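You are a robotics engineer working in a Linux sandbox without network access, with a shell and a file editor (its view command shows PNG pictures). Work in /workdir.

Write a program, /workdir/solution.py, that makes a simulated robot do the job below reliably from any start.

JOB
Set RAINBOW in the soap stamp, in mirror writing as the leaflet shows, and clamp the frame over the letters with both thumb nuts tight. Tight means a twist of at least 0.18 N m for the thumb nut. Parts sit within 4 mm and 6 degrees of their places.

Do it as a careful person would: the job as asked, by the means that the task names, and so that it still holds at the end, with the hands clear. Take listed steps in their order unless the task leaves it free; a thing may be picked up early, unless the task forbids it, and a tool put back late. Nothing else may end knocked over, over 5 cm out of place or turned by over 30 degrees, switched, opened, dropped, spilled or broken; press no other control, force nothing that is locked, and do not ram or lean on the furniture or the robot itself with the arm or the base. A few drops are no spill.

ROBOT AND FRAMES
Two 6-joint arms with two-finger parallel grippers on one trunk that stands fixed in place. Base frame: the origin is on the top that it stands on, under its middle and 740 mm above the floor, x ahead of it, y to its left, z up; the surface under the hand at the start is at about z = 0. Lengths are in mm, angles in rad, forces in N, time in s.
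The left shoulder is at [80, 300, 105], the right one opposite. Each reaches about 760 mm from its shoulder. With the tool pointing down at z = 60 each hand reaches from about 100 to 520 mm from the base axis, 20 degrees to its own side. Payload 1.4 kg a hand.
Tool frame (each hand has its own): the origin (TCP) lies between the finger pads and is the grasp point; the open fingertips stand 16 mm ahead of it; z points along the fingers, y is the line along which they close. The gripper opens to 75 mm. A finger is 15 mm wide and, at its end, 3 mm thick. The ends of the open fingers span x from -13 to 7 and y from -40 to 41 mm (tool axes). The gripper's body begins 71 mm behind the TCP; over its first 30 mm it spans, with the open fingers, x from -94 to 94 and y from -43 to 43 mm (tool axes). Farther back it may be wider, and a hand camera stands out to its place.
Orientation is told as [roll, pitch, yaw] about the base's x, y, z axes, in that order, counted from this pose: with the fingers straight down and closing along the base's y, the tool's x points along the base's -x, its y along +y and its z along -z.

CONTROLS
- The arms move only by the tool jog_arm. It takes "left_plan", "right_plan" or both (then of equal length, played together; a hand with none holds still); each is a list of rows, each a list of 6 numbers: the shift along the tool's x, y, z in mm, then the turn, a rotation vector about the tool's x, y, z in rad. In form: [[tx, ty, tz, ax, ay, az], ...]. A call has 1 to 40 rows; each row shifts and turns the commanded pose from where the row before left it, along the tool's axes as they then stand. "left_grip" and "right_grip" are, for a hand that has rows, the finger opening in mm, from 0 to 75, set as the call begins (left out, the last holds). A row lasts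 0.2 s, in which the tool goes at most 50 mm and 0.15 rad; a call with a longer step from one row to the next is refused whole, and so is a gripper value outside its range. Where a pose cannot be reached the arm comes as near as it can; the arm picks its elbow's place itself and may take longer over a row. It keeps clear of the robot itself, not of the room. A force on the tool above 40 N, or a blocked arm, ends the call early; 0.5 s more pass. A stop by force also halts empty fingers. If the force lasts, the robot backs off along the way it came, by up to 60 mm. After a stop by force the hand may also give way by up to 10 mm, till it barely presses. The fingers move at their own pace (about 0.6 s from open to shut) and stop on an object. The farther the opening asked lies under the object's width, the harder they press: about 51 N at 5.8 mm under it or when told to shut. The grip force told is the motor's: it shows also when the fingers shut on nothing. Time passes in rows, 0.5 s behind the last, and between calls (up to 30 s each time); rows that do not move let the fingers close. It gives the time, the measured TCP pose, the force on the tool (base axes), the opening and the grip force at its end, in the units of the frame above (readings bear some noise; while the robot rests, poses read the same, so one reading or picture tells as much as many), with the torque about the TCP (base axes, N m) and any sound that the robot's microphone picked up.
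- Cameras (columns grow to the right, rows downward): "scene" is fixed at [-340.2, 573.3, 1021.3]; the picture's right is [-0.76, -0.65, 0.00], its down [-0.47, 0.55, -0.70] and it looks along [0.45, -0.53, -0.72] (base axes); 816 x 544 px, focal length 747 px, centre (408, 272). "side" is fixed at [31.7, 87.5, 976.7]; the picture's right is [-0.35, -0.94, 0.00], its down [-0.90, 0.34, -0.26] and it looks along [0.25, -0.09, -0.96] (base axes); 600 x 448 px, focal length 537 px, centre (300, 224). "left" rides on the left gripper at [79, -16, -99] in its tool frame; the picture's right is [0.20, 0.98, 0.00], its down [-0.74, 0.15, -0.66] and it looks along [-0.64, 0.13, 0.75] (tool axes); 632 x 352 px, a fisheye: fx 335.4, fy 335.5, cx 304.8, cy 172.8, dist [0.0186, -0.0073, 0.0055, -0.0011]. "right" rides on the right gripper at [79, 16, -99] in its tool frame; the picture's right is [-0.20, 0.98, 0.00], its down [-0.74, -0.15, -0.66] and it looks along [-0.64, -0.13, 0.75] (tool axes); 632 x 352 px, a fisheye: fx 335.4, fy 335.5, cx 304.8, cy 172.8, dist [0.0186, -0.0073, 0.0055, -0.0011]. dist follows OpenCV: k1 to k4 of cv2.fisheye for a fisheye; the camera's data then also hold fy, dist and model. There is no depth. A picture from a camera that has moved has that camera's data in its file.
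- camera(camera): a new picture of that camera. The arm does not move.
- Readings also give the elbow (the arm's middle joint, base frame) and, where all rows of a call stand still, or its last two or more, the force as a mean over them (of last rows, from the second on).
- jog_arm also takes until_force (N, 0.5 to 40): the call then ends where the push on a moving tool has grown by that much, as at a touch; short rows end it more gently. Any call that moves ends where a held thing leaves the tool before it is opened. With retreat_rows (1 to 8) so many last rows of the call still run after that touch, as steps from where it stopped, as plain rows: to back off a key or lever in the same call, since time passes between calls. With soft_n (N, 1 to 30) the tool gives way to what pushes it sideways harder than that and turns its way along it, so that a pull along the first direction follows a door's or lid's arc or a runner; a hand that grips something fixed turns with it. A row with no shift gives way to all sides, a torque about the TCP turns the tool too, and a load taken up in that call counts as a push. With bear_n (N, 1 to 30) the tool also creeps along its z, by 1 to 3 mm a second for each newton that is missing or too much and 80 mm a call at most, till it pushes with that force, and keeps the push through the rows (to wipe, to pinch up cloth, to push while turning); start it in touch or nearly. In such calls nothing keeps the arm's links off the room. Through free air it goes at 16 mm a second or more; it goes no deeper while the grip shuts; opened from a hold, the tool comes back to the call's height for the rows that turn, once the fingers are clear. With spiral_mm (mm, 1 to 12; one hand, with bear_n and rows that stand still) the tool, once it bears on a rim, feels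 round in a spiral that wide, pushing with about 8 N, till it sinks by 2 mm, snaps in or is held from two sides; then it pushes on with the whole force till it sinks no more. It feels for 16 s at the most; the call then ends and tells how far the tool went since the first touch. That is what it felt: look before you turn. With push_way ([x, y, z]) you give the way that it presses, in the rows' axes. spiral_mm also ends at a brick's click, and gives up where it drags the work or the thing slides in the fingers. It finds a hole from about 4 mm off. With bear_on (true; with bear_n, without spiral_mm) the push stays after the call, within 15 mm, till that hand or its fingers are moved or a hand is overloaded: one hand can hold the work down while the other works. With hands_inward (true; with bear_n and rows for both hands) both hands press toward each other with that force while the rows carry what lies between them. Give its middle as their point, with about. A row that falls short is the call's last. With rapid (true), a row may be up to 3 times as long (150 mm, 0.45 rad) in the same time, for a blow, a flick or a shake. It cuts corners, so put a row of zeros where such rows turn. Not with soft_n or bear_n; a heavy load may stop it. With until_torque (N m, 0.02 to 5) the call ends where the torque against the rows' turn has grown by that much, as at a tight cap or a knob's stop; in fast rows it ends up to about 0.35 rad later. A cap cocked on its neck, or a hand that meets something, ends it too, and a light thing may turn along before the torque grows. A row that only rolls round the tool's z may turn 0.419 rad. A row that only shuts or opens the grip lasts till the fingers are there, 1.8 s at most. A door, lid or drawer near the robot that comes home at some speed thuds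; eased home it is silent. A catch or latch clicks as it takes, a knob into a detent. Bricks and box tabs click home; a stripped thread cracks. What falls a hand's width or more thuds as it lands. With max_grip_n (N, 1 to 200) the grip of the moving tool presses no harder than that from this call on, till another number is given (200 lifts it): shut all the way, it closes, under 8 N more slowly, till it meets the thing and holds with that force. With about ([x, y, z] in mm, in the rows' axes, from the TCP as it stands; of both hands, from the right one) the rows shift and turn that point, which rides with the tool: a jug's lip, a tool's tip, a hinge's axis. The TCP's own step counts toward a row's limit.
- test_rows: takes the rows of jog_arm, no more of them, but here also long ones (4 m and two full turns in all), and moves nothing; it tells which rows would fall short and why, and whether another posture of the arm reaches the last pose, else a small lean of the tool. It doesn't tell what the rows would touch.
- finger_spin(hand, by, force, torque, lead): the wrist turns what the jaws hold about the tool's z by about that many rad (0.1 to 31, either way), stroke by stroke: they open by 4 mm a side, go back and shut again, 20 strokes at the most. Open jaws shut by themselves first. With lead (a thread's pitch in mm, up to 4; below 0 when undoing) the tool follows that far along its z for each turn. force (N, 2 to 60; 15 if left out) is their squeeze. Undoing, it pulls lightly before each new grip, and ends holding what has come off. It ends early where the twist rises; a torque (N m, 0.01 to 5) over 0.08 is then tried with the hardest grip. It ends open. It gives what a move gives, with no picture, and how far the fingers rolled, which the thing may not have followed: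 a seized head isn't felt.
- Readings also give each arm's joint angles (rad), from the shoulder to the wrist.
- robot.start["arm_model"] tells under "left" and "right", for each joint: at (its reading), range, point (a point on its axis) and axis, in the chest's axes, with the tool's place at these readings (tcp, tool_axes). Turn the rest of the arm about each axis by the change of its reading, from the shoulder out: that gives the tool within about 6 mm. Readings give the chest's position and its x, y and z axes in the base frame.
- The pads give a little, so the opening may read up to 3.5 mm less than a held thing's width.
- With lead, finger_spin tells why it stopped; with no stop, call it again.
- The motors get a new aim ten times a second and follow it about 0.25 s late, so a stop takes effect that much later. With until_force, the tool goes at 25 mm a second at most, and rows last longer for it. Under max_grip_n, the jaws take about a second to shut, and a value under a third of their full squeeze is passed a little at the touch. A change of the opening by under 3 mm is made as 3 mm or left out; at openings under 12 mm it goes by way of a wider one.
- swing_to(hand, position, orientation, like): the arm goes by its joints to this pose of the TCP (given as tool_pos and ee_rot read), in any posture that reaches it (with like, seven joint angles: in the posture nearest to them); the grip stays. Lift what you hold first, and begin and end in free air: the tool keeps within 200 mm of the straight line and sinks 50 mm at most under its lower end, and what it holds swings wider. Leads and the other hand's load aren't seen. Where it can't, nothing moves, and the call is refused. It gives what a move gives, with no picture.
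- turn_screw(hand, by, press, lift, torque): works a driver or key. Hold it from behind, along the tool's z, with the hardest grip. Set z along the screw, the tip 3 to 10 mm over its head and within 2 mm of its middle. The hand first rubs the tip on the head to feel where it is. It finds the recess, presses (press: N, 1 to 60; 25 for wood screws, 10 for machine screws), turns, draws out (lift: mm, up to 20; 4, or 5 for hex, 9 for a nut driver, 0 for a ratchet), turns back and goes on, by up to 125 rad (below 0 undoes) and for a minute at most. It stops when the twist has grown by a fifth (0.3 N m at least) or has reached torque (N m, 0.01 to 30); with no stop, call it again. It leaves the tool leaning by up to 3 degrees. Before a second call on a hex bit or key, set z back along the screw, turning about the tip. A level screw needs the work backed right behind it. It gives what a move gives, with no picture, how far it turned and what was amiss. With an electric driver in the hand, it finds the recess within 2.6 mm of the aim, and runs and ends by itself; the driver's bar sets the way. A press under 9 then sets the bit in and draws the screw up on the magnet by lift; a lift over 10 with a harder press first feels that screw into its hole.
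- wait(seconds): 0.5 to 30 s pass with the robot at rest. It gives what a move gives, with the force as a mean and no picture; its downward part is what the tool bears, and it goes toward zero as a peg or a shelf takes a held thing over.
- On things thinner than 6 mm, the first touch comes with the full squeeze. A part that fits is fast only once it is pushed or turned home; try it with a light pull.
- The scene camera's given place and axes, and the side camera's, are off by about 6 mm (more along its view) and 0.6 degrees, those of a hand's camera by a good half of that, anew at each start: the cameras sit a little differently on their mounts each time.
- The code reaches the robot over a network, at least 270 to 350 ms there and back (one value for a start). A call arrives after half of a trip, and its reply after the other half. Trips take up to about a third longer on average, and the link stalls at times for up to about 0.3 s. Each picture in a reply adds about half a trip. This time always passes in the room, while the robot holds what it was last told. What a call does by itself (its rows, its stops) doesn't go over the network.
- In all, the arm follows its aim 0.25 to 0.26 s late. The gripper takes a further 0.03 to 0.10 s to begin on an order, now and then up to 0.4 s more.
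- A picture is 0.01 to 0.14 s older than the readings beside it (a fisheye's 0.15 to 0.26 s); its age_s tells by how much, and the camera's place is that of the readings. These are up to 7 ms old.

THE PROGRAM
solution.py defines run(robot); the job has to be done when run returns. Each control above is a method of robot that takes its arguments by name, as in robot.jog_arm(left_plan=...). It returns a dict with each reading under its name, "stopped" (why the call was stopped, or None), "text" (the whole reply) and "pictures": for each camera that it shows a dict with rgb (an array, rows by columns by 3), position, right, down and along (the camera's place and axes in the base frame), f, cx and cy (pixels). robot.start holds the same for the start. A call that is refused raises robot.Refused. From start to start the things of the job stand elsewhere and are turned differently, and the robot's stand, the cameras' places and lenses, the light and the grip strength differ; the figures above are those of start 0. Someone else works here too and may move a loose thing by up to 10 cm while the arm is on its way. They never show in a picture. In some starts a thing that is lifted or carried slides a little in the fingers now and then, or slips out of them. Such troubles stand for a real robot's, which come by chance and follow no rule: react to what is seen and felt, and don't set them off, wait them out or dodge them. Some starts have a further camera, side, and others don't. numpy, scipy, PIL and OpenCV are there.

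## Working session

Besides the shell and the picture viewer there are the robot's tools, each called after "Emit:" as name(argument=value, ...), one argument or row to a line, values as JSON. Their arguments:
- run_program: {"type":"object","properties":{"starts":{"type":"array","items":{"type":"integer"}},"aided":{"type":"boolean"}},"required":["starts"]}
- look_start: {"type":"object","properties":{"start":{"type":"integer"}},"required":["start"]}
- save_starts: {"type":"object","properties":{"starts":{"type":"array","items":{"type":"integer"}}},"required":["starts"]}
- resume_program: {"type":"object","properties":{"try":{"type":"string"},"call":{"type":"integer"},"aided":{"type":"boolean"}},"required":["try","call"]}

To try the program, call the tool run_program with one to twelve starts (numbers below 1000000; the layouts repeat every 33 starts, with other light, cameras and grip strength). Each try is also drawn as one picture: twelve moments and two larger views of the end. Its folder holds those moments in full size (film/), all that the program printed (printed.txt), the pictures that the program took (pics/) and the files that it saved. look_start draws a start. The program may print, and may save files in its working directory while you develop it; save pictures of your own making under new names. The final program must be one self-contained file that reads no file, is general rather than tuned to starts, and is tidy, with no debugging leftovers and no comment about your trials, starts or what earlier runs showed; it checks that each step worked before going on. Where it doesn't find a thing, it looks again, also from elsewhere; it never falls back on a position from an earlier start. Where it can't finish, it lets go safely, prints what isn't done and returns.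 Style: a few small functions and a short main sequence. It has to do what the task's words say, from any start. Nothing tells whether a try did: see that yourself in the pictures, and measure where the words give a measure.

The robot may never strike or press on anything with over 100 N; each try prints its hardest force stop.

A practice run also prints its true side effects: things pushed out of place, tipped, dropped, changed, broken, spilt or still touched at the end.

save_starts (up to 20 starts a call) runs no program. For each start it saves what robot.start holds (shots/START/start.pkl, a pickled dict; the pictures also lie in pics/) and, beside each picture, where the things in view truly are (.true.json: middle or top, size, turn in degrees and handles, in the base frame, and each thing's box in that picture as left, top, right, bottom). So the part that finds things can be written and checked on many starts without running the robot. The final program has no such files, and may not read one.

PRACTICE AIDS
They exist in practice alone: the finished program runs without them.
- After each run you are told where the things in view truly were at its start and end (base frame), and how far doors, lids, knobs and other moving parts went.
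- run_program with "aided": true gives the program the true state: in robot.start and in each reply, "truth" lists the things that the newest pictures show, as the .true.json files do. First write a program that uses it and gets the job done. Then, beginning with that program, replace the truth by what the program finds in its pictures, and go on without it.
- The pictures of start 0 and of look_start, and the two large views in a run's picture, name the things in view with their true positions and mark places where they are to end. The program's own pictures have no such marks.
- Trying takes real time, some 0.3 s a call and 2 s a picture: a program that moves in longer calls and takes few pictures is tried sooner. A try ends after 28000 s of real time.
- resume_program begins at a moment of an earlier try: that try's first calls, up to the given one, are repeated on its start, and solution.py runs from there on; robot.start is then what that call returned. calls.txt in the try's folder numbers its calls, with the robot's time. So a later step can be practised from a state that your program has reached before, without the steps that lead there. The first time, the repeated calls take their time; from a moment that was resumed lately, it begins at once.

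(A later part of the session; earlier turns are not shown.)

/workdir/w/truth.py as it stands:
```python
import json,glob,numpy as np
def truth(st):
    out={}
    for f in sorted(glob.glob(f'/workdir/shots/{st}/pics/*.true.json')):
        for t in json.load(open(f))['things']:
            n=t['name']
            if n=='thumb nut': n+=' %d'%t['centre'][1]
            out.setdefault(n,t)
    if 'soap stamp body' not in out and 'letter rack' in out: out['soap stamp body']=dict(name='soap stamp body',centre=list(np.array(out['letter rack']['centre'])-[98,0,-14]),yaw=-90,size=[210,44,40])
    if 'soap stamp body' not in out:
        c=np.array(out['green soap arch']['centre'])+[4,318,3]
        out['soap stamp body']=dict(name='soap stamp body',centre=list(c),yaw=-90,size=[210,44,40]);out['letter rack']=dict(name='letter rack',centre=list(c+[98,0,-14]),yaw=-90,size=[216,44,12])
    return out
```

```bash
cd /workdir; cat src/f_plan.py src/g_grasp.py
```

```text
# ---------------------------------------------------------------- moving clear of things

HOME = np.array([0, -0.1, 1.7, 1.3, 0, 0])
FOLDED = np.array([-0.9, -0.15, 1.8, 1.3, 0, 0])
CRAMPED = 2.35    # with the elbow bent farther, the hand comes close to the arm's own foot
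NEAR, FAR = (-0.4, 1.95, 1.45, 0), (0.1, 1.55, 1.3, 0)
SWEEP = np.array([(0.6, *FAR, 1.5), (0.6, *FAR, 0), (1.0, *FAR, -0.8), (1.2, *FAR, 0.8), (1.5, *NEAR, 1.5), (1.4, *NEAR, 0),
                  (0.8, *NEAR, -0.8), (0, *NEAR, -1.5), (-0.2, *NEAR, 0.8), (-0.8, *NEAR, 0.4), (-0.3, *FAR, 0)])


def gaps(world, points, skip=()):
    """How far each set of points (the last axis but one) stays from everything that stands on the top.
    Clutter counts as 55 mm high, and broad clutter as a steep slope."""
    cells = ((points[..., :2] - world.spots[0, 0, :2]) / 4).round().astype(int).clip(0, np.subtract(world.room.shape, 1))
    room, height = world.room[cells[..., 0], cells[..., 1]], points[..., 2]
    out = np.maximum(room, np.minimum(height - 55, (height + 2 * room) / 2.3)).min(-1).clip(None, 40)
    low, high = points[..., :2].min((0, 1), initial=1e3), points[..., :2].max((0, 1), initial=-1e3)
    for shape, place in world.own + [(thing.shape, thing.pose()) for thing in world.standing() if thing not in skip]:
        if np.any(abs(place[:2, 3] - (low + high) / 2) > (high - low) / 2 + shape.radius + 40):
            continue
        local = carry(inv(place), points)
        near = (abs(local - shape.middle) < np.ptp(shape.corners, axis=0) / 2 + 40).all(-1)
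        gap = np.full(near.shape, 40.0)
        gap[near] = shape.distance(local[near])
        out = np.minimum(out, gap.min(-1) - 6 * (shape in (TRUNK, FOOT)))
    return out


def clearance(world, arm, q, opening, load=None, skip=()):
    """The least room around the hand, and the points `load` that it carries, at each set of joint angles."""
    points = hand_points(2 * round(opening / 2))
    placed = carry(arm.tool(q), points if load is None else np.vstack([points, load]))
    return np.minimum(gaps(world, placed, skip), placed[..., :len(points), 2][..., points[:, 2] < 0].min(-1))


def load_points(arm):
    return carry(arm.held.local(), arm.held.shape.outline[:, 0]) if arm.held else None


def rise(arm, q, height):
    """The joint path straight up until the tool is at least this high. Close to the arm's foot, its upper
    part slants outward."""
    place = arm.tool(q)
    climb = max(height - place[2, 3], 0)
    lifts = np.linspace(0, climb, 1 + int(np.ceil(climb / 10)))
    slant = (lifts - max(60 - place[2, 3], 0)).clip(0) * 0.7 * (q[2] > CRAMPED)
    return arm.raised(pose(np.outer(slant, arm.outward(place))) @ place, lifts)


def recover(arm):
    """After a stop: takes the hand into free air, upward or else backward, and sets its aim anew."""
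    try:
        arm.follow(rise(arm, arm.q, 95))
    except Trouble:
        with suppress(Trouble):
            arm.glide(arm.tool() @ pose(-50 * Z))
    arm.realign()


def routes(world, arm, goal, opening):
    """The clearest of a few joint paths to the goal: up, across (if need be drawn in) and down."""
    options = []
    for drawn_in in (False, True):
        for height in (0, 80, 110, 140):
            up, down = rise(arm, arm.q, height), rise(arm, goal, height)[::-1]
            stops = [up[-1]] + [(up[-1] + down[0]) / 2 * (0.8, 0, 0, 0, 0, 1) + HOME] * drawn_in + [down[0]]
            across = np.vstack([np.linspace(a, b, 2 + int(abs(b - a).sum() / 0.14))[1:] for a, b in zip(stops, stops[1:])])
            path = np.vstack([up, across, down])
            room = clearance(world, arm, path, opening, load_points(arm))
            low = carry(arm.tool(across), hand_points(0) if not arm.held else load_points(arm))[..., 2].min()
            worth = min(room[len(up):len(up) + len(across)].min(), low - 20, room.min() + 15, 15)
            options.append((worth - 100 * (arm.leeway(path[1:]).min() < -0.02), path[1:]))
            if options[-1][0] >= 15:
                yield path[1:]
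    options.sort(key=lambda option: (-option[0], len(option[1])))
    yield from (path for worth, path in options if min(options[0][0] - 2, 4) < worth < 15)


def travel(world, arm, goal, opening=None, onward=()):
    """Takes an arm to the goal's joint angles, if it can go on from there through the poses `onward`.
    The other arm is folded away first."""
    for other in world.arms:
        if other is not arm and unfolded(other) and abs(goal - folded(arm)).max() > 0:
            travel(world, other, folded(other))
    if arm.adrift:
        recover(arm)
    for path in routes(world, arm, goal, max(arm.opening, opening or 0)):
        if arm.manages(np.vstack([path, *(arm.raised(place, 0) for place in onward)])):
            arm.follow(path, grip=opening, rest=3)
            return arm.learn()
    raise Blocked(f"the robot is in the way of its {arm.side} arm")


def folded(arm):
    return FOLDED * arm.mirror


def unfolded(arm):
    return abs(arm.q - folded(arm)).max() > 0.1


def viewpoints(world, thing, arms):
    """Ways (arm, joint angles) to look at a thing from over it, the most convenient first."""
    yaw, height = grid(np.arange(0, 360, 20) * DEG, (85, 115)).T
    options = []
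    for arm in arms:
        q = arm.raised(pose(thing.middle() * (1, 1, 0), np.outer(yaw, Z)) @ DOWN, height)
        worth = np.minimum(clearance(world, arm, q, 60), 25) - 3 * abs(q[:, 5]) - abs(q - arm.q).max(1) + height / 30
        worth += 20 * (arm.tool(q)[:, 2, 2] ** 2 - 1) - norm(thing.middle() - arm.base[:3, 3]) / 60
        options += [(w, arm, angles) for w, angles, ok in zip(worth, q, arm.leeway(q) > 0) if ok and w > -15]
    return [option[1:] for option in sorted(options, key=lambda option: -option[0])]


def inspect(world, thing, arms, tries=3):
    """Looks at a thing from over where it is thought to be, from other sides if that fails."""
    used = []
    for arm, q in viewpoints(world, thing, arms):
        if len(used) < tries and all(arm is not other or abs(q[5] - roll) > 0.9 for other, roll in used):
            with suppress(Blocked):
                travel(world, arm, q, 60)
                used.append((arm, q[5]))
                view = world.look(arm, thing)
                world.chart([view])
                if thing in view.seen and not thing.doubtful():
                    return True
    return False


def sweep(world, arm, until=None):
    """Looks over an arm's half of the top. The many views of the same things also calibrate the arm."""
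    views = []
    for q in SWEEP * arm.mirror + RANDOM.normal(0, 0.1 * bool(until), SWEEP.shape) * (1, 0, 0, 0, 0, 3):
        if until and not until.doubtful():
            break
        with suppress(Blocked):
            travel(world, arm, q, 14 if arm.jaws.sure else 75)
            views.append(world.look(arm))
            del views[-1].maps, views[-1].lines
    world.chart(views)


def find(world, thing):
    """Makes sure where a thing is: looks where it was last, then all over the top."""
    if thing.doubtful() and thing.anchor is not None:
        inspect(world, thing, world.arms)
    for arm in world.arms * 2:
        if thing.doubtful():
            sweep(world, arm, thing)
    if not thing.sure:
        raise Lost(f"{thing.name} is nowhere to be seen")


def fold(world):
    for arm in world.arms * 2:
        with suppress(Trouble):
            if unfolded(arm):
                travel(world, arm, folded(arm))


# ---------------------------------------------------------------- choosing grasps

SLACK = 14    # how much wider than a thing the fingers open
SHALLOW = 3    # the cost of a grasp with the very fingertips, which serves only to move a thing


@functools.cache
def grasps(shape):
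    """The ways to hold a shape: the tool's poses in its frame, the widths between the fingers, and their costs."""
    if shape is NUT:
        height, ways = 8, grid(np.arange(0, 360, 20), (-35, -28, -20, -10, 0, 10, 20, 28, 35), [0], (0, 1.5))
    elif shape is FRAME:
        height, ways = 8, grid((0, 180), (-30, -15, 0, 15, 30), [0], [0])
    else:
        height, ways = 21, grid((0, 90, 180, 270), np.arange(-180, 180, 15), (-5.5, -3.5, -1.5, 1, 3.5), (0, 3.5, 7))
    yaw, pitch, aside, back = ways.T
    tools = pose(Z * height, np.outer(yaw * DEG, Z)) @ turn(Y, pitch * DEG) @ DOWN @ pose(np.c_[aside, 0 * back, -10 - back])
    widths = np.ptp(tools[:, :3, 1] @ shape.parts[0].T, axis=1).round()
    tips = [carry(tool, fingers(width).edges[:, 0]) for tool, width in zip(tools, widths)]
    free = shape.distance(np.array(tips)).min(1) > -1
    free &= abs(aside) < np.ptp(tools[:, :3, 0] @ shape.parts[0].T, axis=1) / 2 - 1.2
    return tools[free], widths[free], (abs(aside + 0.5) / 8 + back / 5 + SHALLOW * (back > 5))[free]


def eased(arm, shape, holds):
    """Close to the arm's foot, the tool leans sideways away from it. A block follows the closing fingers."""
    lean = 0.25 * ramp(arm.solve(holds)[..., 2], CRAMPED + 0.05, CRAMPED + 0.3) * (shape not in (FRAME, NUT))
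    return holds @ turn(X, lean * (arm.outward(holds) * holds[..., :3, 1]).sum(-1))


def efforts(world, thing, places, base=0.0, slacks=(SLACK,)):
    """How awkward it is to hold a thing, by [place, arm, grasp], on top of `base`; inf where it can't be done.
    The room around the hand is checked, for the best of them, with the fingers open by each of the slacks."""
    tools, widths, _ = grasps(thing.shape)
    total = np.where(-places[:, 2, :3] @ tools[:, :3, 2].T > 0.62, 0, np.inf)[:, None] + np.zeros((2, 1)) + base
    for a, arm in enumerate(world.arms):
        p, g = np.nonzero(total[:, a] < np.inf)
        held = eased(arm, thing.shape, places[p] @ tools[g])
        q = arm.solve(held)
        lowest = held[:, 2, 3] + (np.float32(held[:, 2, :3]) @ np.float32(HAND_HULL.T)).min(1)
        cost = 3 * np.hypot(*held[:, 2, :2].T) + 8 * (0.2 - arm.leeway(q)).clip(0) + abs(q[:, 5]) / 10
        cost += 6 * (abs(q[:, 0]) - 1.4).clip(0) + 15 * (q[:, 2] - CRAMPED).clip(0)
        total[p, a, g] += np.where((arm.leeway(q) > 0) & (lowest > 0.5), cost, np.inf)
        if slacks:
            best = np.argsort(total[p, a, g])[:500]
            room = np.full(len(p), -1.0)
            for width in np.unique(widths[g[best]]):
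                some = best[(widths[g[best]] == width) & (total[p[best], a, g[best]] < np.inf)]
                room[some] = np.min([gaps(world, carry(held[some], hand_points(max(width + slack, 0))), [thing])
                                     for slack in slacks], 0)
            total[p, a, g] += np.where(room > 0.8, 5 / room.clip(0.8), np.inf)
    return total


def free_places(world, thing):
    """Poses in which to set a thing down on the open top, where it then comes to rest, and what they cost."""
    spots = grid(np.arange(110, 380, 15), np.arange(-255, 260, 15), [0])
    cone = np.vstack([disc(r, z, z)[::2] for r, z in ((0, 5), (20, 5), (40, 5), (75, 45), (110, 80))])
    worth = gaps(world, spots[:, None] + cone, [thing]).clip(None, 15) - abs(spots[:, 1]) / 30 + RANDOM.normal(0, 1, len(spots))
    chosen = []
    for _ in range(5):
        chosen.append(spots[worth.argmax()])
        worth[norm(spots - chosen[-1], axis=1) < 70] = -99
    shape, upright = thing.shape, thing.pose()[2, 2] > 0.8
    tilts = pose(turn=np.array([(0, 0, 0)] if upright else [(0, 0, 0), (0, 15, 0), (0, -15, 0), (25, 0, 0), (-25, 0, 0)]) * DEG)
    rests = np.repeat(shape.rests[:1] if upright else shape.rests, len(tilts), 0)
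    tilted = shape.grounded(rests @ np.tile(tilts, (len(rests) // len(tilts), 1, 1)))
    over = pose(np.array(chosen)[:, None], np.outer(np.arange(0, 360, 30) * DEG, Z)).reshape(-1, 1, 4, 4)
    places, rests = (over @ tilted).reshape(-1, 4, 4), (over @ rests).reshape(-1, 4, 4)
    room = gaps(world, carry(rests, shape.outline[:, 0]), [thing])
    return places, rests, np.where(room > 10, 30 / room.clip(10), np.inf) + norm(places - rests, axis=(1, 2)).clip(0, 2)


def parking(world, arm):
    """Where an arm can set down what it holds."""
    places, _, cost = free_places(world, arm.held)
    base = np.full((len(places), 2, len(grasps(arm.held.shape)[0])), np.inf)
    base[:, world.arms.index(arm), arm.held.grasp] = cost
    return places[efforts(world, arm.held, places, base).min((1, 2)).argmin()]


def retaking(world, thing, rests, onward):
    """The least effort of taking a thing again from each of these poses, with what follows by [arm, grasp]."""
    rests, index = np.unique(rests, axis=0, return_inverse=True)
    checked = np.hstack([efforts(world, thing, some, onward).min((1, 2)) for some in np.array_split(rests, 6)])
    return np.minimum(checked, efforts(world, thing, rests, onward, ()).min((1, 2)) + 5)[index.ravel()]


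def plan(world, thing, goals, steepest, grudge):
    """The arm and grasp with which to take a thing, and the pose to bring it to: one of the goals (then with True)
    or else a place from which it can be taken better. At a goal the tool leans by no more than `steepest`.
    `grudge` is an extra cost by [arm, grasp]."""
    tools, widths, costs = grasps(thing.shape)
    start = efforts(world, thing, thing.pose()[None], costs + grudge)
    fit = (-tools[:, 2, 2] > np.cos(steepest)) & (costs < SHALLOW)
    finish = efforts(world, thing, goals, np.where(fit, 0, np.inf), (-6, SLACK))
    direct = start + 2 * finish
    least = (costs + 2 * finish.min(0)).min()
    if direct.min() < least + 4.5:
        total, places = direct, goals
    else:
        places, rests, cost = free_places(world, thing)
        then = retaking(world, thing, rests, costs + 2 * finish.min(0))
        if thing.pose()[2, 2] < 0.8:
            upright = rests[:, 2, 2] > 0.9
            righting = efforts(world, thing, places[upright], (cost + then + 1)[upright, None, None], ())
            then = np.minimum(then, retaking(world, thing, rests, costs + righting.min(0) + 1))
        then = np.minimum(then, least + 40 - 25 * rests[:, 2, 2].clip(0))
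        total = efforts(world, thing, places, start + (cost + then + 1)[:, None, None])
        if direct.min() <= total.min():
            total, places = direct, goals
    if total.min() == np.inf:
        raise Trouble(f"no way to take {thing.name}")
    p, a, g = np.unravel_index(total.argmin(), total.shape)
    note("plan", thing.name, world.arms[a].side, g, "direct" if places is goals else places[p][:3, 3].round(), cost=total.min().round(1),
         direct=direct.min().round(1), least=least.round(1), tool=tools[g][:3].T[2:].round(1).tolist())
    return world.arms[a], g, places[p], places is goals
```

```bash
cd /workdir; cat src/h_skill.py src/y_main.py src/z_debug.py; cat w/build.sh w/t26.py w/t27.py
```

```text
# ---------------------------------------------------------------- picking and placing

def rested(shape, place):
    """The resting pose on the top that is nearest to a pose."""
    ups = shape.rests[:, 2, :3] @ place[:3, :3].T
    up = ups[ups[:, 2].argmax()]
    return shape.grounded(nudge(place, np.r_[0, 0, 0, unit(np.cross(up, Z)) * np.arccos(min(up[2], 1))], shape))


def holding(arm):
    return arm.held and abs(arm.opening + 1 - grasps(arm.held.shape)[1][arm.held.grasp]) < 4.5


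def lifted(arm, hold):
    """Where the tool goes from a grasp: straight up, or close to the arm's foot back the way it came."""
    return pose(5 * Z) @ hold @ pose(-42 * Z) if arm.solve(hold)[2] > CRAMPED - 0.05 else pose(45 * Z) @ hold


def pick(world, thing, arm, grasp, margin):
    """Looks at a thing from close by, grips it and lifts it. For a flat thing the fingertips go down to the top.
    The grasp has to be one that the arm could also make if the thing were nearer to its foot by the margin."""
    tools, widths, _ = grasps(thing.shape)
    before = thing.pose()
    hold = eased(arm, thing.shape, before @ tools[grasp])
    worst = pose(-margin * arm.outward(hold)) @ hold
    travel(world, arm, arm.raised(hold @ pose(-55 * Z), 0), widths[grasp] + SLACK,
           [worst @ pose(-25 * Z), worst, pose(-4 * Z) @ worst, lifted(arm, worst)])
    if thing not in world.look(arm, thing).seen or not alike(before, thing.pose(), 7, 0.25):
        raise Trouble(f"{thing.name} is not where it was")
    hold = eased(arm, thing.shape, thing.pose() @ tools[grasp])
    ground = thing.shape.bottom(thing.pose()).clip(0)
    flat = thing.shape in (FRAME, NUT) and ground < 5
    arm.glide(hold @ pose(-12 * Z), pose(3 * Z) @ hold)
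    arm.settle(pose(1.5 * Z) @ hold)
    if flat:
        arm.glide(pose(-4.5 * Z) @ hold, step=2)
    note("grip", thing.name, untwist(inv(hold) @ arm.tool()), arm.reply[arm.side + "_contact_force"])
    arm.grip(0, 40)
    tips = flat * (fingers(widths[grasp]).bottom(arm.tool()) - ground)
    miss = untwist(inv(hold) @ pose(-tips * Z) @ arm.tool())[:3] * (1, 0, 1)
    thing.put(pose(-miss) @ inv(tools[grasp]), IN_HAND * (0.8, 0.5, 0.5 if flat else 2, 0.5, 0.5, 0.5), arm)
    arm.held, thing.grasp = thing, grasp
    if not holding(arm):
        raise Trouble(f"the fingers missed {thing.name}")
    arm.glide(pose(5 * Z) @ arm.tool(), lifted(arm, arm.tool()), step=8)


def check_hold(world, arm, *others):
    """Measures how the held thing sits in the fingers, along with other things. Returns all that was seen."""
    for _ in range(3):
        if not holding(arm):
            break
        seen = world.look(arm, arm.held, *others).seen
        if arm.held in seen:
            note("hold", arm.held.name, arm.opening, untwist(arm.held.local() @ grasps(arm.held.shape)[0][arm.held.grasp]))
            return seen
        world.belief.loosen(arm.held.part, 4 * IN_HAND)
    raise Trouble(f"{arm.held.name} is not in the fingers as it should be")


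def tool_for(arm, place):
    """The tool's pose that brings the held thing to a pose."""
    return place @ inv(arm.held.local())


def release(arm):
    """Opens the fingers and lifts the hand off."""
    thing, arm.held = arm.held, None
    thing.put(thing.pose(), thing.sigma)
    thing.sure, thing.worth = False, 0
    arm.grip(grasps(thing.shape)[1][thing.grasp] + SLACK)
    arm.follow(rise(arm, arm.q, arm.tool()[2, 3] + 50))


def set_down(world, arm, place):
    """Stands the held thing on the top."""
    thing = arm.held
    travel(world, arm, arm.raised(tool_for(arm, place), 35), onward=[tool_for(arm, place)])
    with suppress(Trouble):
        check_hold(world, arm)
    arm.glide(tool_for(arm, pose(-2.5 * Z) @ place))
    release(arm)
    thing.put(rested(thing.shape, thing.pose()), STANDING)
    thing.sure = True
    world.look(arm, thing)


def let_go(world):
    """Frees the hands: what they still hold is set down on the open top."""
    for arm in world.arms:
        for _ in range(3):
            with suppress(Trouble):
                if holding(arm):
                    set_down(world, arm, parking(world, arm))
        with suppress(Trouble):
            if holding(arm):
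                arm.glide(pose(-arm.held.shape.bottom(arm.held.pose()) * Z) @ arm.tool(), until_force=15)
        with suppress(Trouble):
            if arm.held:
                release(arm)


# ---------------------------------------------------------------- fitting the parts

TAPS = [1.1 * i ** 0.5 * np.array([np.cos(2.4 * i), np.sin(2.4 * i)]) for i in range(14)]    # a sunflower's pattern


def guide(world, arm, slot, edge):
    """A function for the tool's poses that hold a thing off its slot: along the stamp, across it, up, and tilted
    about the line `edge` mm to one side of its middle. That side goes down; it is the one the arm manages better."""
    def at(along, across, up, tilt, side=None):
        side = side or lower
        change = pose(slot[:3, 3] + (along, side * (across + edge), up), -side * tilt * DEG * X)
        return tool_for(arm, world.stamp.pose() @ change @ pose(-slot[:3, 3] - side * edge * Y) @ slot)

    lower = max((1, -1), key=lambda side: arm.leeway(arm.solve(at(0, 0, 20, 15, side))))
    return at


def height_over(world, thing, slot):
    return (inv(world.stamp.pose() @ slot) @ thing.pose())[2, 3]


def set_letter(world, arm, slot):
    """Puts the held block in the pocket like a book on a shelf: one end of its foot first, that end against
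    the wall, upright, and then along the row up to its neighbour."""
    at = guide(world, arm, slot, 0)
    for deep in (2, 0, -2):
        travel(world, arm, arm.raised(at(-10, -3.5, 42, 12), 0))
        seen = check_hold(world, arm, world.stamp)
        arm.glide(at(-8, -3.5, 15, 12))
        if world.stamp not in seen | check_hold(world, arm, world.stamp):
            world.stamp.sure, world.stamp.worth = False, 0
            raise Trouble("the stamp is not where it was")
        arm.settle(at(-5, -3.5, 12, 12))
        arm.glide(at(-1.5, -3.5, 10, 12), at(-1.5, -3.5, deep, 12), at(3, -3.5, deep, 12), at(-2, -3.5, deep, 12), step=1.5)
        note("down", untwist(inv(world.stamp.pose() @ slot) @ arm.held.pose()), arm.reply[arm.side + "_contact_force"])
        low = min(height_over(world, arm.held, slot), 5.5) + deep - 4
        arm.glide(at(-1.5, 7, low, 12), at(-1.5, 4, low - 6, 0), at(-1.5, 0, low - 6, 0), at(4, 0, low - 5, 0), step=1.5)
        note("pressed", untwist(inv(world.stamp.pose() @ slot) @ arm.held.pose()), arm.reply[arm.side + "_contact_force"])
        if height_over(world, arm.held, slot) < 2.8:
            return release(arm)
    raise Trouble(f"{arm.held.name} does not go into the pocket")


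def set_frame(world, arm, slot):
    """Hooks one rail of the held frame behind the letters, swings it level over them and works it down the studs."""
    at = guide(world, arm, slot, 10.85)
    for _ in range(3):
        travel(world, arm, arm.raised(at(1.3, 3.5, 50, 18), 0))
        check_hold(world, arm, world.stamp)
        arm.glide(at(1.3, 3.5, 29, 18))
        check_hold(world, arm, world.stamp)
        arm.settle(at(1.3, 3.5, 28, 18))
        arm.glide(at(1.3, 3.5, 19.5, 18), at(1.3, -1.5, 19.5, 18), at(1.3, -1.5, 19.5, 0), at(0, 0, 18, 0), step=1.2)
        note("hooked", untwist(inv(world.stamp.pose() @ slot) @ arm.held.pose()))
        check_hold(world, arm, world.stamp)
        arm.glide(at(0, 0, 11, 0), step=1.2)
        note("studs", untwist(inv(world.stamp.pose() @ slot) @ arm.held.pose()))
        arm.glide(*[at(r * np.cos(a), r * np.sin(a), 11, 0) for r, a in zip(np.linspace(2.5, 0, 20), np.arange(20))], step=2)
        note("shaken", untwist(inv(world.stamp.pose() @ slot) @ arm.held.pose()))
        arm.glide(at(0, 0, -5, 0), step=2)
        note("pressed", untwist(inv(world.stamp.pose() @ slot) @ arm.held.pose()), arm.reply[arm.side + "_contact_force"])
        if height_over(world, arm.held, slot) < 3:
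            return release(arm)
    raise Trouble("the frame does not go over the letters and studs")


def set_nut(world, arm, slot):
    """Taps the held nut on its stud, first beside its hole and then round about the middle, until it drops on."""
    def at(up, aside=(0, 0)):
        return tool_for(arm, world.stamp.pose() @ pose((*aside, up)) @ slot)

    for first in (0, np.pi, 0):
        travel(world, arm, arm.raised(at(34), 0))
        check_hold(world, arm, world.stamp, world.frame)
        arm.glide(at(11))
        check_hold(world, arm, world.stamp, world.frame)
        closing = (inv(world.stamp.pose()) @ at(0))[:2, :2] @ turn(Z, first)[:2, 1]
        heights, drift = [], np.zeros(2)
        for spot in [5 * closing, *TAPS]:
            top = max(heights, default=4)
            arm.settle(at(top + 3.5, spot - drift))
            arm.glide(at(top - 6.5, spot - drift), step=1.5)
            *landed, height = (inv(world.stamp.pose()) @ arm.held.pose() - slot)[:3, 3]
            note("tap", spot, np.array(landed), round(height, 1))
            if heights and height < top - 1.8:
                return release(arm)
            heights.append(height)
            drift = (drift + 0.4 * (landed - spot)).clip(-3, 3)
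            arm.glide(pose(4 * Z) @ arm.tool(), step=1.5)
    raise Trouble(f"{arm.held.name} does not go onto its stud")


def in_place(world, thing, slot):
    """Looks whether a thing lies flat in its slot; if not, it counts as loose again."""
    spread, tolerance = SEATS[thing.shape.colour if thing.shape in (FRAME, NUT) else "letter"]
    thing.put(slot, spread, world.stamp)
    thing.sure = True
    arm = max(world.arms, key=unfolded)
    seen = thing in world.look(arm, thing, world.stamp).seen or inspect(world, thing, world.arms)
    note("after", thing.name, seen, untwist(inv(slot) @ thing.local()))
    if seen and np.all(abs(untwist(inv(slot) @ thing.local())) < tolerance):
        return True
    thing.put(thing.pose(), LOOSE * (0.1, 0.1, 2, 2, 2, 0.4))
    thing.sure = seen
    return False


def mount(world, thing, slots, fit, steepest=35 * DEG):
    """Brings a thing to one of its poses in the stamp and checks it there; whatever goes wrong, it begins anew."""
    tools = grasps(thing.shape)[0][:, :3, :3]
    grudge, attempts = np.zeros((2, len(tools))), 0
    while attempts < 12:
        arm, attempts = None, attempts + 1
        try:
            find(world, world.stamp)
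            find(world, thing)
            if alike(thing.pose(), rested(thing.shape, thing.pose()), 4, 0.13):
                thing.put(rested(thing.shape, thing.pose()), STANDING)
            arm, grasp, place, direct = plan(world, thing, world.stamp.pose() @ slots, steepest, grudge)
            slot = inv(world.stamp.pose()) @ place
            pick(world, thing, arm, grasp, 6 if attempts < 2.5 else 0)
            if not direct:
                set_down(world, arm, place)
                continue
            fit(world, arm, slot)
            if in_place(world, thing, slot):
                return
        except Trouble as trouble:
            print(trouble)
            note("trouble", trouble)
            attempts += trouble.cost - 1
            if arm:
                apart = ((tools - tools[grasp]) ** 2).sum((1, 2))
                grudge[world.arms.index(arm)] += 3 * (apart < 0.01) if isinstance(trouble, Blocked) else np.exp(-2.5 * apart)
                grudge[world.arms.index(arm), grasp] += 2
            else:
                thing.sure, thing.worth = False, 0
            let_go(world)
    raise Trouble(f"{thing.name} could not be put in its place")


# ---------------------------------------------------------------- tightening the nuts

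TIGHT = 0.45    # N m as read, of which up to 0.25 may be the arm's own friction
WIDE = 46    # the opening between strokes
NUT_SEAT, PITCH = 31, 1    # the frame's top, and how far a nut sinks in one turn


def stroke(world, arm, nut):
    """The joint path of the longest clockwise turn that a hand's fingers can make round a nut on its stud."""
    stud = pose((nut.anchor[0, 3], 0, NUT_SEAT + 20), np.outer(np.arange(0, 360, 7) * DEG, Z))
    q = arm.solve(world.stamp.pose() @ stud @ DOWN)
    q = q[q[:, 5].argsort()]
    runs = ndimage.label((arm.leeway(q) > 0.02) & (clearance(world, arm, q, WIDE, skip=[nut, world.frame]) > 1))[0]
    return q[(runs > 0) & (runs == np.bincount(runs, runs > 0).argmax())]


def turn_nut(world, nut):
    """One stroke on a nut. Near the frame it goes step by step and ends where the nut withstands the twist.
    Tells whether it did so from the start."""
    arm = max(world.arms, key=lambda arm: len(stroke(world, arm, nut)) + 8 * unfolded(arm))
    travel(world, arm, arm.raised(arm.tool(stroke(world, arm, nut)[0]), 40), WIDE)
    nut.put(nut.anchor, (0.3, 0.3, 1.3, 0.01, 0.01, 0), world.stamp)
    world.look(arm, nut, world.frame, world.stamp)
    path, careful, felt, step = stroke(world, arm, nut), nut.anchor[2, 3] < NUT_SEAT + 1.8, 0, 0
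    note("stroke", nut.name, arm.side, len(path), nut.local()[:3, 3], truth(world, arm, 'nut', 'frame'))
    try:
        above = pose((max(nut.anchor[2, 3], nut.local()[2, 3]) - NUT_SEAT + 12) * Z) @ arm.tool(path[0])
        arm.glide(above, step=6)
        arm.settle(above)
        arm.glide(arm.tool(path[0]))
        arm.grip(0)
        for step, piece in enumerate(np.array_split(path[1:], len(path) // 2 if careful else 1)):
            if abs(arm.opening - 24.3) > 2:
                raise Trouble(f"the fingers lost {nut.name}")
            arm.follow(piece, rest=3)
            felt = arm.reply[arm.side + "_ft_torque"][2]
            note("  felt", felt, arm.opening, arm.reply[arm.side + "_contact_force"])
            if felt > TIGHT:
                break
    except Trouble as trouble:
        print(trouble)
        note("trouble", trouble)
    nut.anchor[2, 3] = max(nut.anchor[2, 3] - PITCH * (arm.q[5] - path[0, 5]) / (2 * np.pi), NUT_SEAT)
    arm.grip(WIDE)
    return careful and felt > TIGHT and step < 5


def tighten(world):
    """Runs the nuts down by turns, so that the frame stays level, until neither gives."""
    firm = 0
    for nut in world.nuts * 24:
        firm = firm + 1 if turn_nut(world, nut) else 0
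        if firm == 3:
            return
    raise Trouble("the thumb nuts do not get tight")


def letter_slots(block):
    """A block's poses in the stamp: seen from above, the word runs from right to left."""
    widths = [width for _, width in LETTERS.values()]
    i = list(LETTERS).index(block.name)
    slot = pose((POCKET / 2 - sum(widths[:i]) - widths[i] / 2, 0, FLOOR))
    return np.array([slot] if block.name in STROKES else [slot, slot @ HALF_TURN])


def absent_letters(world):
    """Looks across the stamp and tells the letters whose colour does not show in their place."""
    along = world.stamp.pose()[:3, 0]
    arm, q = min(viewpoints(world, world.stamp, world.arms), key=lambda way: abs(way[0].tool(way[1])[:3, 0] @ along) > 0.35)
    travel(world, arm, q, 60)
    view = world.look(arm, world.stamp)
    for block in world.blocks:
        view.focus(block)
        fit, share = match(view, block.shape, (inv(view.place(world.belief.x)) @ block.pose())[None])
        note("row", block.name, fit, share)
        if share > 0.4 and fit < 0.15:
            yield block


def set_word(world):
    for block in world.blocks:
        mount(world, block, letter_slots(block), set_letter)
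    for block in list(absent_letters(world)):
        if not in_place(world, block, block.anchor):
            mount(world, block, letter_slots(block), set_letter)


def clamp(world):
    mount(world, world.frame, pose(23 * Z, [0 * Z, np.pi * Z]), set_frame)
    for nut, x in zip(world.nuts, (STUD, -STUD)):
        mount(world, nut, pose((x, 0, 37), np.outer(np.arange(0, 360, 20) * DEG, Z)), set_nut, 3 * DEG)
    tighten(world)


def run(robot):
    world = World(robot)
    try:
        for arm in world.arms:
            sweep(world, arm)
        set_word(world)
        clamp(world)
        print("RAINBOW is set and clamped.")
    except Trouble as trouble:
        print("Not done:", trouble)
        let_go(world)
    fold(world)


# ---------------------------------------------------------------- debug
import os, pickle, time
DBG = dict(n=0, calls=0, marks=[], out='.', txt=[])
import builtins
def dprint(*a):
    with open('dbg.txt', 'a') as f: builtins.print(*a, file=f)
np.set_printoptions(linewidth=200, suppress=True, precision=2)
def _dots(im, px, c, s, r=14):
    for p in px:
        if np.abs(p).max() < 3000: cv2.circle(im, (int(((p[0]+.5)*s-.5)*16), int(((p[1]+.5)*s-.5)*16)), r, c, -1, cv2.LINE_AA, 4)
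def _img(view, s):
    im = view.rgb[..., ::-1]; im = 255 * (im / 255) ** .7
    return cv2.resize(im.astype(np.uint8), None, fx=s, fy=s, interpolation=cv2.INTER_CUBIC)
def _save(im, tag):
    os.makedirs(DBG['out'] + '/dbg', exist_ok=True); cv2.imwrite(f"{DBG['out']}/dbg/{DBG['n']:03d}_{tag}.jpg", im); DBG['n'] += 1
def show(t):
    M = t.pose(); return f"{t.name}:{t.middle().round(1)} yaw {np.degrees(np.arctan2(M[1,0],M[0,0])):.1f} tilt {np.degrees(np.arccos(M[2,2].clip(-1,1))):.1f}"
def note(kind, *a, **k):
    if kind == 'track':
        view, thing, place, points, least = a; ok = not (k['fit'] < .3 or k['support'] < least or k['surprise'] > 30)
        DBG['marks'].append((view, view.project(carry(place, points)), ok))
        DBG['txt'].append(f"{thing.name}{'' if ok else '!!'} {k['fit']:.2f}m{merit(view, thing.shape, place[None])[0]:.2f}/{k['share']:.2f}/{k['support']:.2f}/{k['surprise']:.0f}")
    elif kind == 'letter':
        DBG['txt'].append(f"[{k['upright']:+.2f}]"); DBG.setdefault('letters', []).append((a[1].name, a[0].sample(a[0].project(carry(a[2] @ (HALF_TURN if k['upright'] < 0 else np.eye(4)), grid(np.arange(-10, 10.1, .25), np.arange(12, -12.1, -.25), [TALL])))).reshape(81, 97, 3).swapaxes(0, 1), k['upright']))
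    elif kind == 'look':
        view, world, arm, wanted, seen = a; im = _img(view, 2)
        for v, px, ok in DBG['marks']:
            if v is view: _dots(im, px, (0, 255, 0) if ok else (0, 0, 255), 2)
        dprint(f"#{DBG['n']} c{DBG.get('calls')} look {arm.side[0]} {arm.tool()[:3,3].round()} {[t.name for t in wanted]}:", ' '.join(DBG['txt']).replace('0.', '.').replace('1.00', '1'))
        DBG.setdefault('views', []).append((DBG['calls'], arm.side, arm.aim.copy(), arm.opening))
        _save(im, arm.side); DBG['marks'] = []; DBG['txt'] = []
    elif kind == 'lead':
        if a[2] > .38: DBG['txt'].append(f"?{a[0].name}{a[1][:2,3].round().astype(int).tolist()}{'' if a[1][2,2]>.9 else 'L'}{a[2]:.2f}".replace(', ', ','))
    elif kind == 'chart':
        if a[1] < 2: return
        w = a[0]; im = np.stack([128 + w.room * 3, 128 + w.votes * 60, 255 * (w.room > 0)], -1).clip(0, 255).astype(np.uint8)
        im = cv2.resize(im, None, fx=3, fy=3, interpolation=0)
        for t in w.standing(): _dots(im, (carry(t.pose(), t.shape.outline[:, 0])[:, 1::-1] - w.spots[0, 0, 1::-1]) / 4, (0, 0, 0), 3, 14)
        _save(im[::-1, ::-1], 'chart')
    else: dprint(kind, *a, *(f'{n}={v}' for n, v in k.items()))
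np.set_printoptions(legacy='1.25')
class Tap:
    def __init__(s, robot): s.r = robot; s.start = robot.start; s.Refused = robot.Refused; s.log = [('start', {}, s.slim(robot.start))]; DBG['calls'] = 0
    def slim(s, r):
        r = dict(r)
        if r.get('pictures'): r['pictures'] = {c: dict(p, rgb=cv2.imencode('.png', p['rgb'])[1]) for c, p in r['pictures'].items()}
        return r
    def __getattr__(s, name):
        def call(**k):
            try: r = getattr(s.r, name)(**k)
            except s.Refused as e: print('REFUSED', name, e); s.log.append((name, k, str(e))); raise
            s.log.append((name, k, s.slim(r))); DBG['calls'] += 1
            if r.get('stopped') or 'short' in r['text'] or 'leant' in r['text'] or name == 'finger_spin' or 'sound' in r['text'] or 'heard' in r['text'].lower(): dprint(f"   c{DBG['calls']} {name}:", r.get('stopped'), '|', ' '.join(l for l in r['text'].split('\n') if not l.startswith(('left', 'right', 'chest', 'time')))[:400])
            return r
        return call
_run = run
def run(robot):
    tap = Tap(robot); t = time.process_time()
    if 'resume' in DBG: tap.now = tap.start; tap.start = DBG['resume'][3]; DBG['calls'] = DBG['resume'][1]; tap.log = [('start', {}, tap.start)] * (DBG['calls'] + 1)
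    try: _run(tap)
    finally:
        pickle.dump(tap.log, open('log.pkl', 'wb')); pickle.dump(DBG.get('letters'), open('letters.pkl', 'wb')); pickle.dump(DBG.get('views'), open('views.pkl', 'wb')); pickle.dump(DBG.get('plays'), open('plays.pkl', 'wb')); pickle.dump((DBG.get('states'), DBG.get('mounts')), open('states.pkl', 'wb')); import resource; print('cpu', round(time.process_time() - t), 'MB', resource.getrusage(0).ru_maxrss // 1024)
def get_state(w):
    nm = lambda h: None if h is None else getattr(h, 'side', None) or h.name
    th = lambda t: {k: (nm(v) if k == 'holder' else v) for k, v in vars(t).items() if k not in ('shape', 'belief', 'sigma')}
    return pickle.loads(pickle.dumps(dict(x=w.belief.x, cov=w.belief.cov.astype(float), things=[th(t) for t in w.things], jaws=[th(a.jaws) for a in w.arms],
        arms=[{k: (nm(v) if k == 'held' else v) for k, v in vars(a).items() if k not in ('robot', 'belief', 'jaws', 'reply')} for a in w.arms])))
def set_state(w, s):
    s = pickle.loads(pickle.dumps(s)); by = {None: None, **{t.name: t for t in w.things}, **{a.side: a for a in w.arms}}
    w.belief.x, w.belief.cov = s['x'], s['cov']
    for t, d in zip(w.things + [a.jaws for a in w.arms], s['things'] + s['jaws']): vars(t).update(d); t.holder = by[d['holder']]
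    for a, d in zip(w.arms, s['arms']): vars(a).update(d); a.held = by[d['held']]
    if 'votes' in s: w.votes, w.room = s['votes'].astype(float), s['room'].astype(float)
_look, _mount = World.look, mount
def look(w, arm, *wanted):
    DBG.setdefault('states', []).append((DBG['n'], DBG['calls'], arm.side, [t.name for t in wanted], get_state(w)))
    return _look(w, arm, *wanted)
World.look = look
def mount(w, thing, *a, **k):
    if 'resume' in DBG:
        if thing.name != DBG['resume'][0]: return
        set_state(w, DBG.pop('resume')[2])
    dprint('==== mount', thing.name, 'at call', DBG['calls'])
    DBG.setdefault('mounts', {})[thing.name] = DBG['calls'], dict(get_state(w), votes=w.votes.astype('f2'), room=w.room.astype('f2'))
    return _mount(w, thing, *a, **k)
_sweep = sweep
def sweep(*a):
    if 'resume' not in DBG: _sweep(*a)
def truth(world, arm, *names):
    r = world.robot.log[-1][2]
    return ' | '.join(f"{t['name'][:5]} {t['centre']} yaw {t['yaw']} t{t['tilt']}" for t in r.get('truth', []) if any(n in t['name'] for n in names) and norm(t['centre'] - arm.tool()[:3, 3]) < 130)
_play = Arm.play
def play(a, aims, **k):
    q0, aim0 = a.q, a.aim
    try: _play(a, aims, **k)
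    finally: DBG.setdefault('plays', []).append((DBG['calls'], a.side, q0, aim0, np.array(aims), a.q, a.reply[a.side + '_contact_force'], k, a.reply['time_s']))
Arm.play = play
cd /workdir; cat src/[a-z]_*.py > solution.py; python -c "import solution"
# rectified strips of the held frame
from lib import *
import core,fake
core.note=lambda *a,**k:None
exec(open('/workdir/src/z_debug.py').read().split('def get_state')[1].join(['def get_state','']).split('_look, _mount')[0])
def one(d):
    S,M=pickle.load(open(d+'/states.pkl','rb'));L=pickle.load(open(d+'/log.pkl','rb'));out=[]
    class R:
        start=fake.fat(L[0][2])
        def camera(camera): return R.cur
    w=World(R)
    for n,c,side,wanted,st in S:
        if wanted[:1]==['frame'] and st['things'][1]['holder']==side:
            set_state(w,st);arm=w.arms[side=='left'];R.cur=fake.fat(L[c+1][2]);f=w.frame
            v=w.look(arm,f,w.stamp);place=inv(v.place(w.belief.x))@f.pose()
            out.append((f'{d[-7:]}#{n}',v.rgb.astype(np.uint8),v.maps[COLOURS.index('black')].astype('f2'),place,v.focal,v.centre,v.bend))
    return out
from multiprocessing import Pool
pickle.dump(sum(Pool(2,maxtasksperchild=1).map(one,sorted(glob.glob('/workdir/runs/03[2689]*')),1),[]),open('/tmp/held.pkl','wb'))
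from lib import *
D=pickle.load(open('/tmp/held.pkl','rb'));ims=[]
def mk(rgb,focal,centre,bend):
    v=View.__new__(View);v.rgb=np.float32(rgb);v.focal,v.centre,v.bend=focal,centre,bend;return v
if __name__=='__main__':
  for name,rgb,black,place,*cam in D:
    v=mk(rgb,*cam)
    if inv(place)[0,3]<0: place=place@HALF_TURN
    P=grid(np.arange(-110,110,.6),np.arange(-15,15,.6),[8]).reshape(-1,50,3)
    im=bgr(255*(v.sample(v.project(carry(place,P)))/255)**.7).swapaxes(0,1).copy()
    for x in (-49.5,49.5): cv2.line(im,(int((x+110)/.6),0),(int((x+110)/.6),6),(0,255,0))
    cv2.putText(im,name[5:],(0,12),0,.4,(0,255,255));ims.append(im)
  sheet(ims,4,'m1.png');print(len(ims))
```

```bash
cd /workdir/w; export OMP_NUM_THREADS=1; sed -i "s/03\[2689\]\*/03[689]*/" t26.py; sh build.sh; cat core.py | head -20; cat resume.py; time python t26.py 2>&1 | tail -5; python t27.py
```

```text
import functools
from contextlib import suppress

import cv2
import numpy as np
from scipy import ndimage
from scipy.spatial import ConvexHull
from scipy.spatial.transform import Rotation

X, Y, Z = np.eye(3)
DEG = np.pi / 180


# ---------------------------------------------------------------- geometry

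def pose(place=(0, 0, 0), turn=(0, 0, 0)):
    """4x4 poses from places and rotation vectors; leading axes broadcast."""
    place, turn = np.broadcast_arrays(np.asarray(place, float), np.asarray(turn, float))
    out = np.zeros(place.shape[:-1] + (4, 4))
    out[..., :3, :3] = Rotation.from_rotvec(turn.reshape(-1, 3).copy()).as_matrix().reshape(turn.shape + (3,))
# python resume.py RUN NAME : builds solution.py so that it goes on at that mount of that run
import sys,glob,pickle,zlib,base64,os
d=sorted(glob.glob(f'/workdir/runs/{sys.argv[1]}*'))[0];name=sys.argv[2]
call,state=pickle.load(open(d+'/states.pkl','rb'))[1][name]
start=pickle.load(open(d+'/log.pkl','rb'))[0][2]
start=dict(start,pictures={c:{k:v for k,v in p.items() if k!='rgb'} for c,p in start['pictures'].items()})
blob=base64.b85encode(zlib.compress(pickle.dumps((name,call,state,start)))).decode()
os.system('sh /workdir/w/build.sh')
open('/workdir/solution.py','a').write(f'\nimport zlib, base64\nDBG["resume"] = pickle.loads(zlib.decompress(base64.b85decode({blob!r})))\n')
print(os.path.basename(d),'call',call,len(blob))
60
real	0m23.809s
user	0m41.940s
sys	0m2.787s
```

View /workdir/w/m1.png

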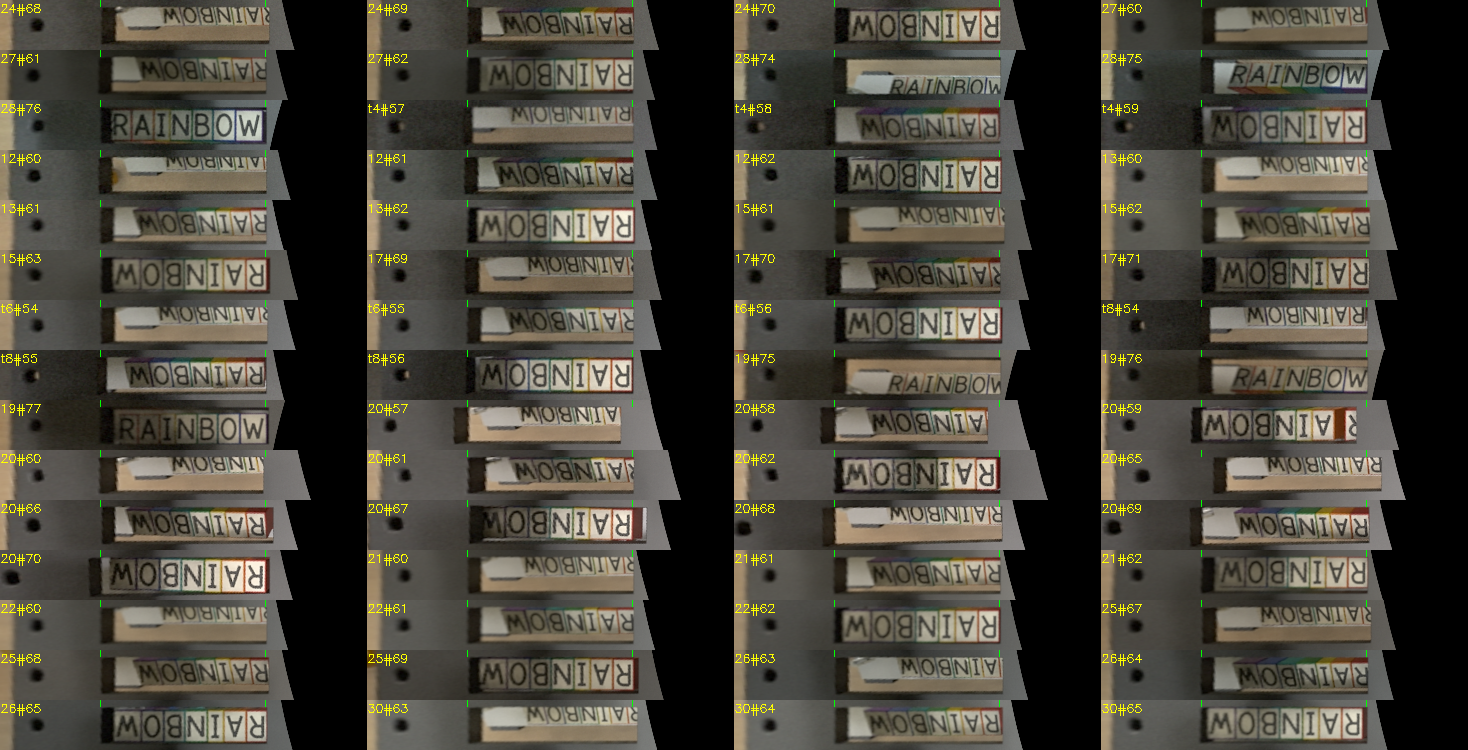

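```bash
cd /workdir/w; python resume.py 039_start23 O; ls -la core.py; cat lib.py
```

```text
039_start23 call 199 235659
-rw-r--r-- 1 agent agent 76665 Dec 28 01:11 core.py
import pickle,sys,os,glob,time
SRC=''.join(open(f).read() for f in sorted(glob.glob('/workdir/src/[a-y]_*.py')))
open('/workdir/w/core.py','w').write(SRC)
from core import *
from truth import truth
np.set_printoptions(linewidth=200,suppress=True,precision=2)
def bgr(im,g=1.0): return np.clip(im[...,::-1].astype(float)*g,0,255).astype(np.uint8)
def sheet(ims,cols,out='/workdir/w/a.png'):
    ims=[i if i.ndim==3 else cv2.cvtColor(i,cv2.COLOR_GRAY2BGR) for i in ims];H=max(i.shape[0] for i in ims);W=max(i.shape[1] for i in ims)
    ims=[cv2.copyMakeBorder(i,0,H-i.shape[0],0,W-i.shape[1],0) for i in ims]
    while len(ims)%cols: ims.append(np.zeros_like(ims[0]))
    cv2.imwrite(out,np.vstack([np.hstack(ims[i:i+cols]) for i in range(0,len(ims),cols)]))
def start(st): return pickle.load(open(f'/workdir/shots/{st}/start.pkl','rb'))
PAL=np.array([(0,0,255),(0,140,255),(0,230,230),(0,200,0),(200,200,0),(255,50,0),(200,0,160),(120,200,255),(30,50,70),(0,0,0),(255,255,255),(110,90,90),(150,110,170)])
def classes(v): return np.clip(np.einsum('kij,kc->ijc',v.maps,PAL),0,255).astype(np.uint8)
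def dots(im,px,c,s=1,r=12):
    for p in px:
        if np.abs(p).max()<3000: cv2.circle(im,(int(((p[0]+.5)*s-.5)*16),int(((p[1]+.5)*s-.5)*16)),r,c,-1,cv2.LINE_AA,4)
```

Emit:
resume_program(
  try="039_start23",
  call=199,
  aided=true,
)

```text
start 23: the program ran to its end; ended at 815 s after 397 calls; force stops 0; side effects: none; picture: runs/040_start23/film.png
truly, at the start (base frame, mm): red letter block middle [301.0, 153.0, 15.0], turned -53.0 degrees; orange letter block middle [126.0, -148.0, 15.0], turned 11.0 degrees; yellow letter block middle [179.0, 184.0, 15.0], turned 64.0 degrees; green letter block middle [400.0, -73.0, 15.0], turned -118.0 degrees; teal letter block middle [129.0, 107.0, 15.0], turned -160.0 degrees; blue letter block middle [149.0, -314.0, 15.0], turned -159.0 degrees; purple letter block middle [269.0, -19.0, 15.0], turned 3.0 degrees; clamp frame middle [271.0, -222.0, 4.0], turned -4.0 degrees; thumb nut middle [277.0, 99.0, 6.0], turned -10.0 degrees; thumb nut middle [155.0, -15.0, 6.0], turned 62.0 degrees; red soap arch middle [298.0, -342.0, 27.0], turned -86.0 degrees; green soap arch middle [213.0, -358.0, 17.0], turned -94.0 degrees; yellow soap arch middle [355.0, -500.0, 20.0], turned -93.0 degrees; rainbow leaflet middle [529.0, -500.0, 133.0], turned -90.0 degrees; rainbow mould middle [240.0, -500.0, 20.0], turned -90.0 degrees; letter rack middle [315.0, -40.0, 6.0], turned -90.0 degrees
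truly, at the end (base frame, mm): red letter block middle [216.0, -82.0, 31.0], turned -90.0 degrees; orange letter block middle [216.0, -68.0, 31.0], turned -90.0 degrees; yellow letter block middle [216.0, -56.0, 31.0], turned 90.0 degrees; green letter block middle [216.0, -44.0, 31.0], turned -90.0 degrees; teal letter block middle [216.0, -31.0, 31.0], turned -90.0 degrees; blue letter block middle [149.0, -314.0, 15.0], turned -159.0 degrees; purple letter block middle [269.0, -19.0, 15.0], turned 3.0 degrees; clamp frame middle [271.0, -222.0, 4.0], turned -4.0 degrees; thumb nut middle [277.0, 99.0, 6.0], turned -10.0 degrees; thumb nut middle [155.0, -15.0, 6.0], turned 62.0 degrees; rainbow mould middle [240.0, -500.0, 20.0], turned -90.0 degrees; green soap arch middle [213.0, -358.0, 17.0], turned -94.0 degrees; red soap arch middle [298.0, -342.0, 27.0], turned -86.0 degrees; yellow soap arch middle [355.0, -500.0, 20.0], turned -93.0 degrees; blue soap arch middle [215.0, -640.0, 13.0], turned -85.0 degrees; orange soap arch middle [300.0, -655.0, 24.0], turned -87.0 degrees
he way of its right arm
the robot is in the way of its right arm
the robot is in the way of its right arm
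the robot is in the way of its right arm
the robot is in the way of its right arm
the robot is in the way of its right arm
the robot is in the way of its right arm
the robot is in the way of its right arm
the robot is in the way of its right arm
the robot is in the way of its right arm
the robot is in the way of its right arm
the robot is in the way of its right arm
the robot is in the way of its right arm
the robot is in the way of its right arm
the robot is in the way of its right arm
the robot is in the way of its right arm
the robot is in the way of its right arm
the robot is in the way of its right arm
the robot is in the way of its right arm
the robot is in the way of its right arm
the robot is in the way of its right arm
the robot is in the way of its right arm
the robot is in the way of its right arm
the robot is in the way of its right arm
the robot is in the way of its right arm
the robot is in the way of its right arm
the robot is in the way of its right arm
the robot is in the way of its right arm
the robot is in the way of its right arm
the robot is in the way of its right arm
the robot is in the way of its right arm
the robot is in the way of its right arm
the robot is in the way of its right arm
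the robot is in the way of its right arm
the robot is in the way of its right arm
the robot is in the way of its right arm
the robot is in the way of its right arm
the robot is in the way of its right arm
the robot is in the way of its right arm
the robot is in the way of its right arm
the robot is in the way of its right arm
the robot is in the way of its right arm
the robot is in the way of its right arm
the robot is in the way of its right arm
the robot is in the way of its right arm
the robot is in the way of its right arm
the robot is in the way of its right arm
the robot is in the way of its right arm
the robot is in the way of its right arm
the robot is in the way of its right arm
the robot is in the way of its right arm
the robot is in the way of its right arm
the robot is in the way of its right arm
the robot is in the way of its right arm
the robot is in the way of its right arm
the robot is in the way of its right arm
the robot is in the way of its right arm
the robot is in the way of its right arm
the robot is in the way of its right arm
the robot is in the way of its right arm
Not done: O could not be put in its place
cpu 118 MB 144
```

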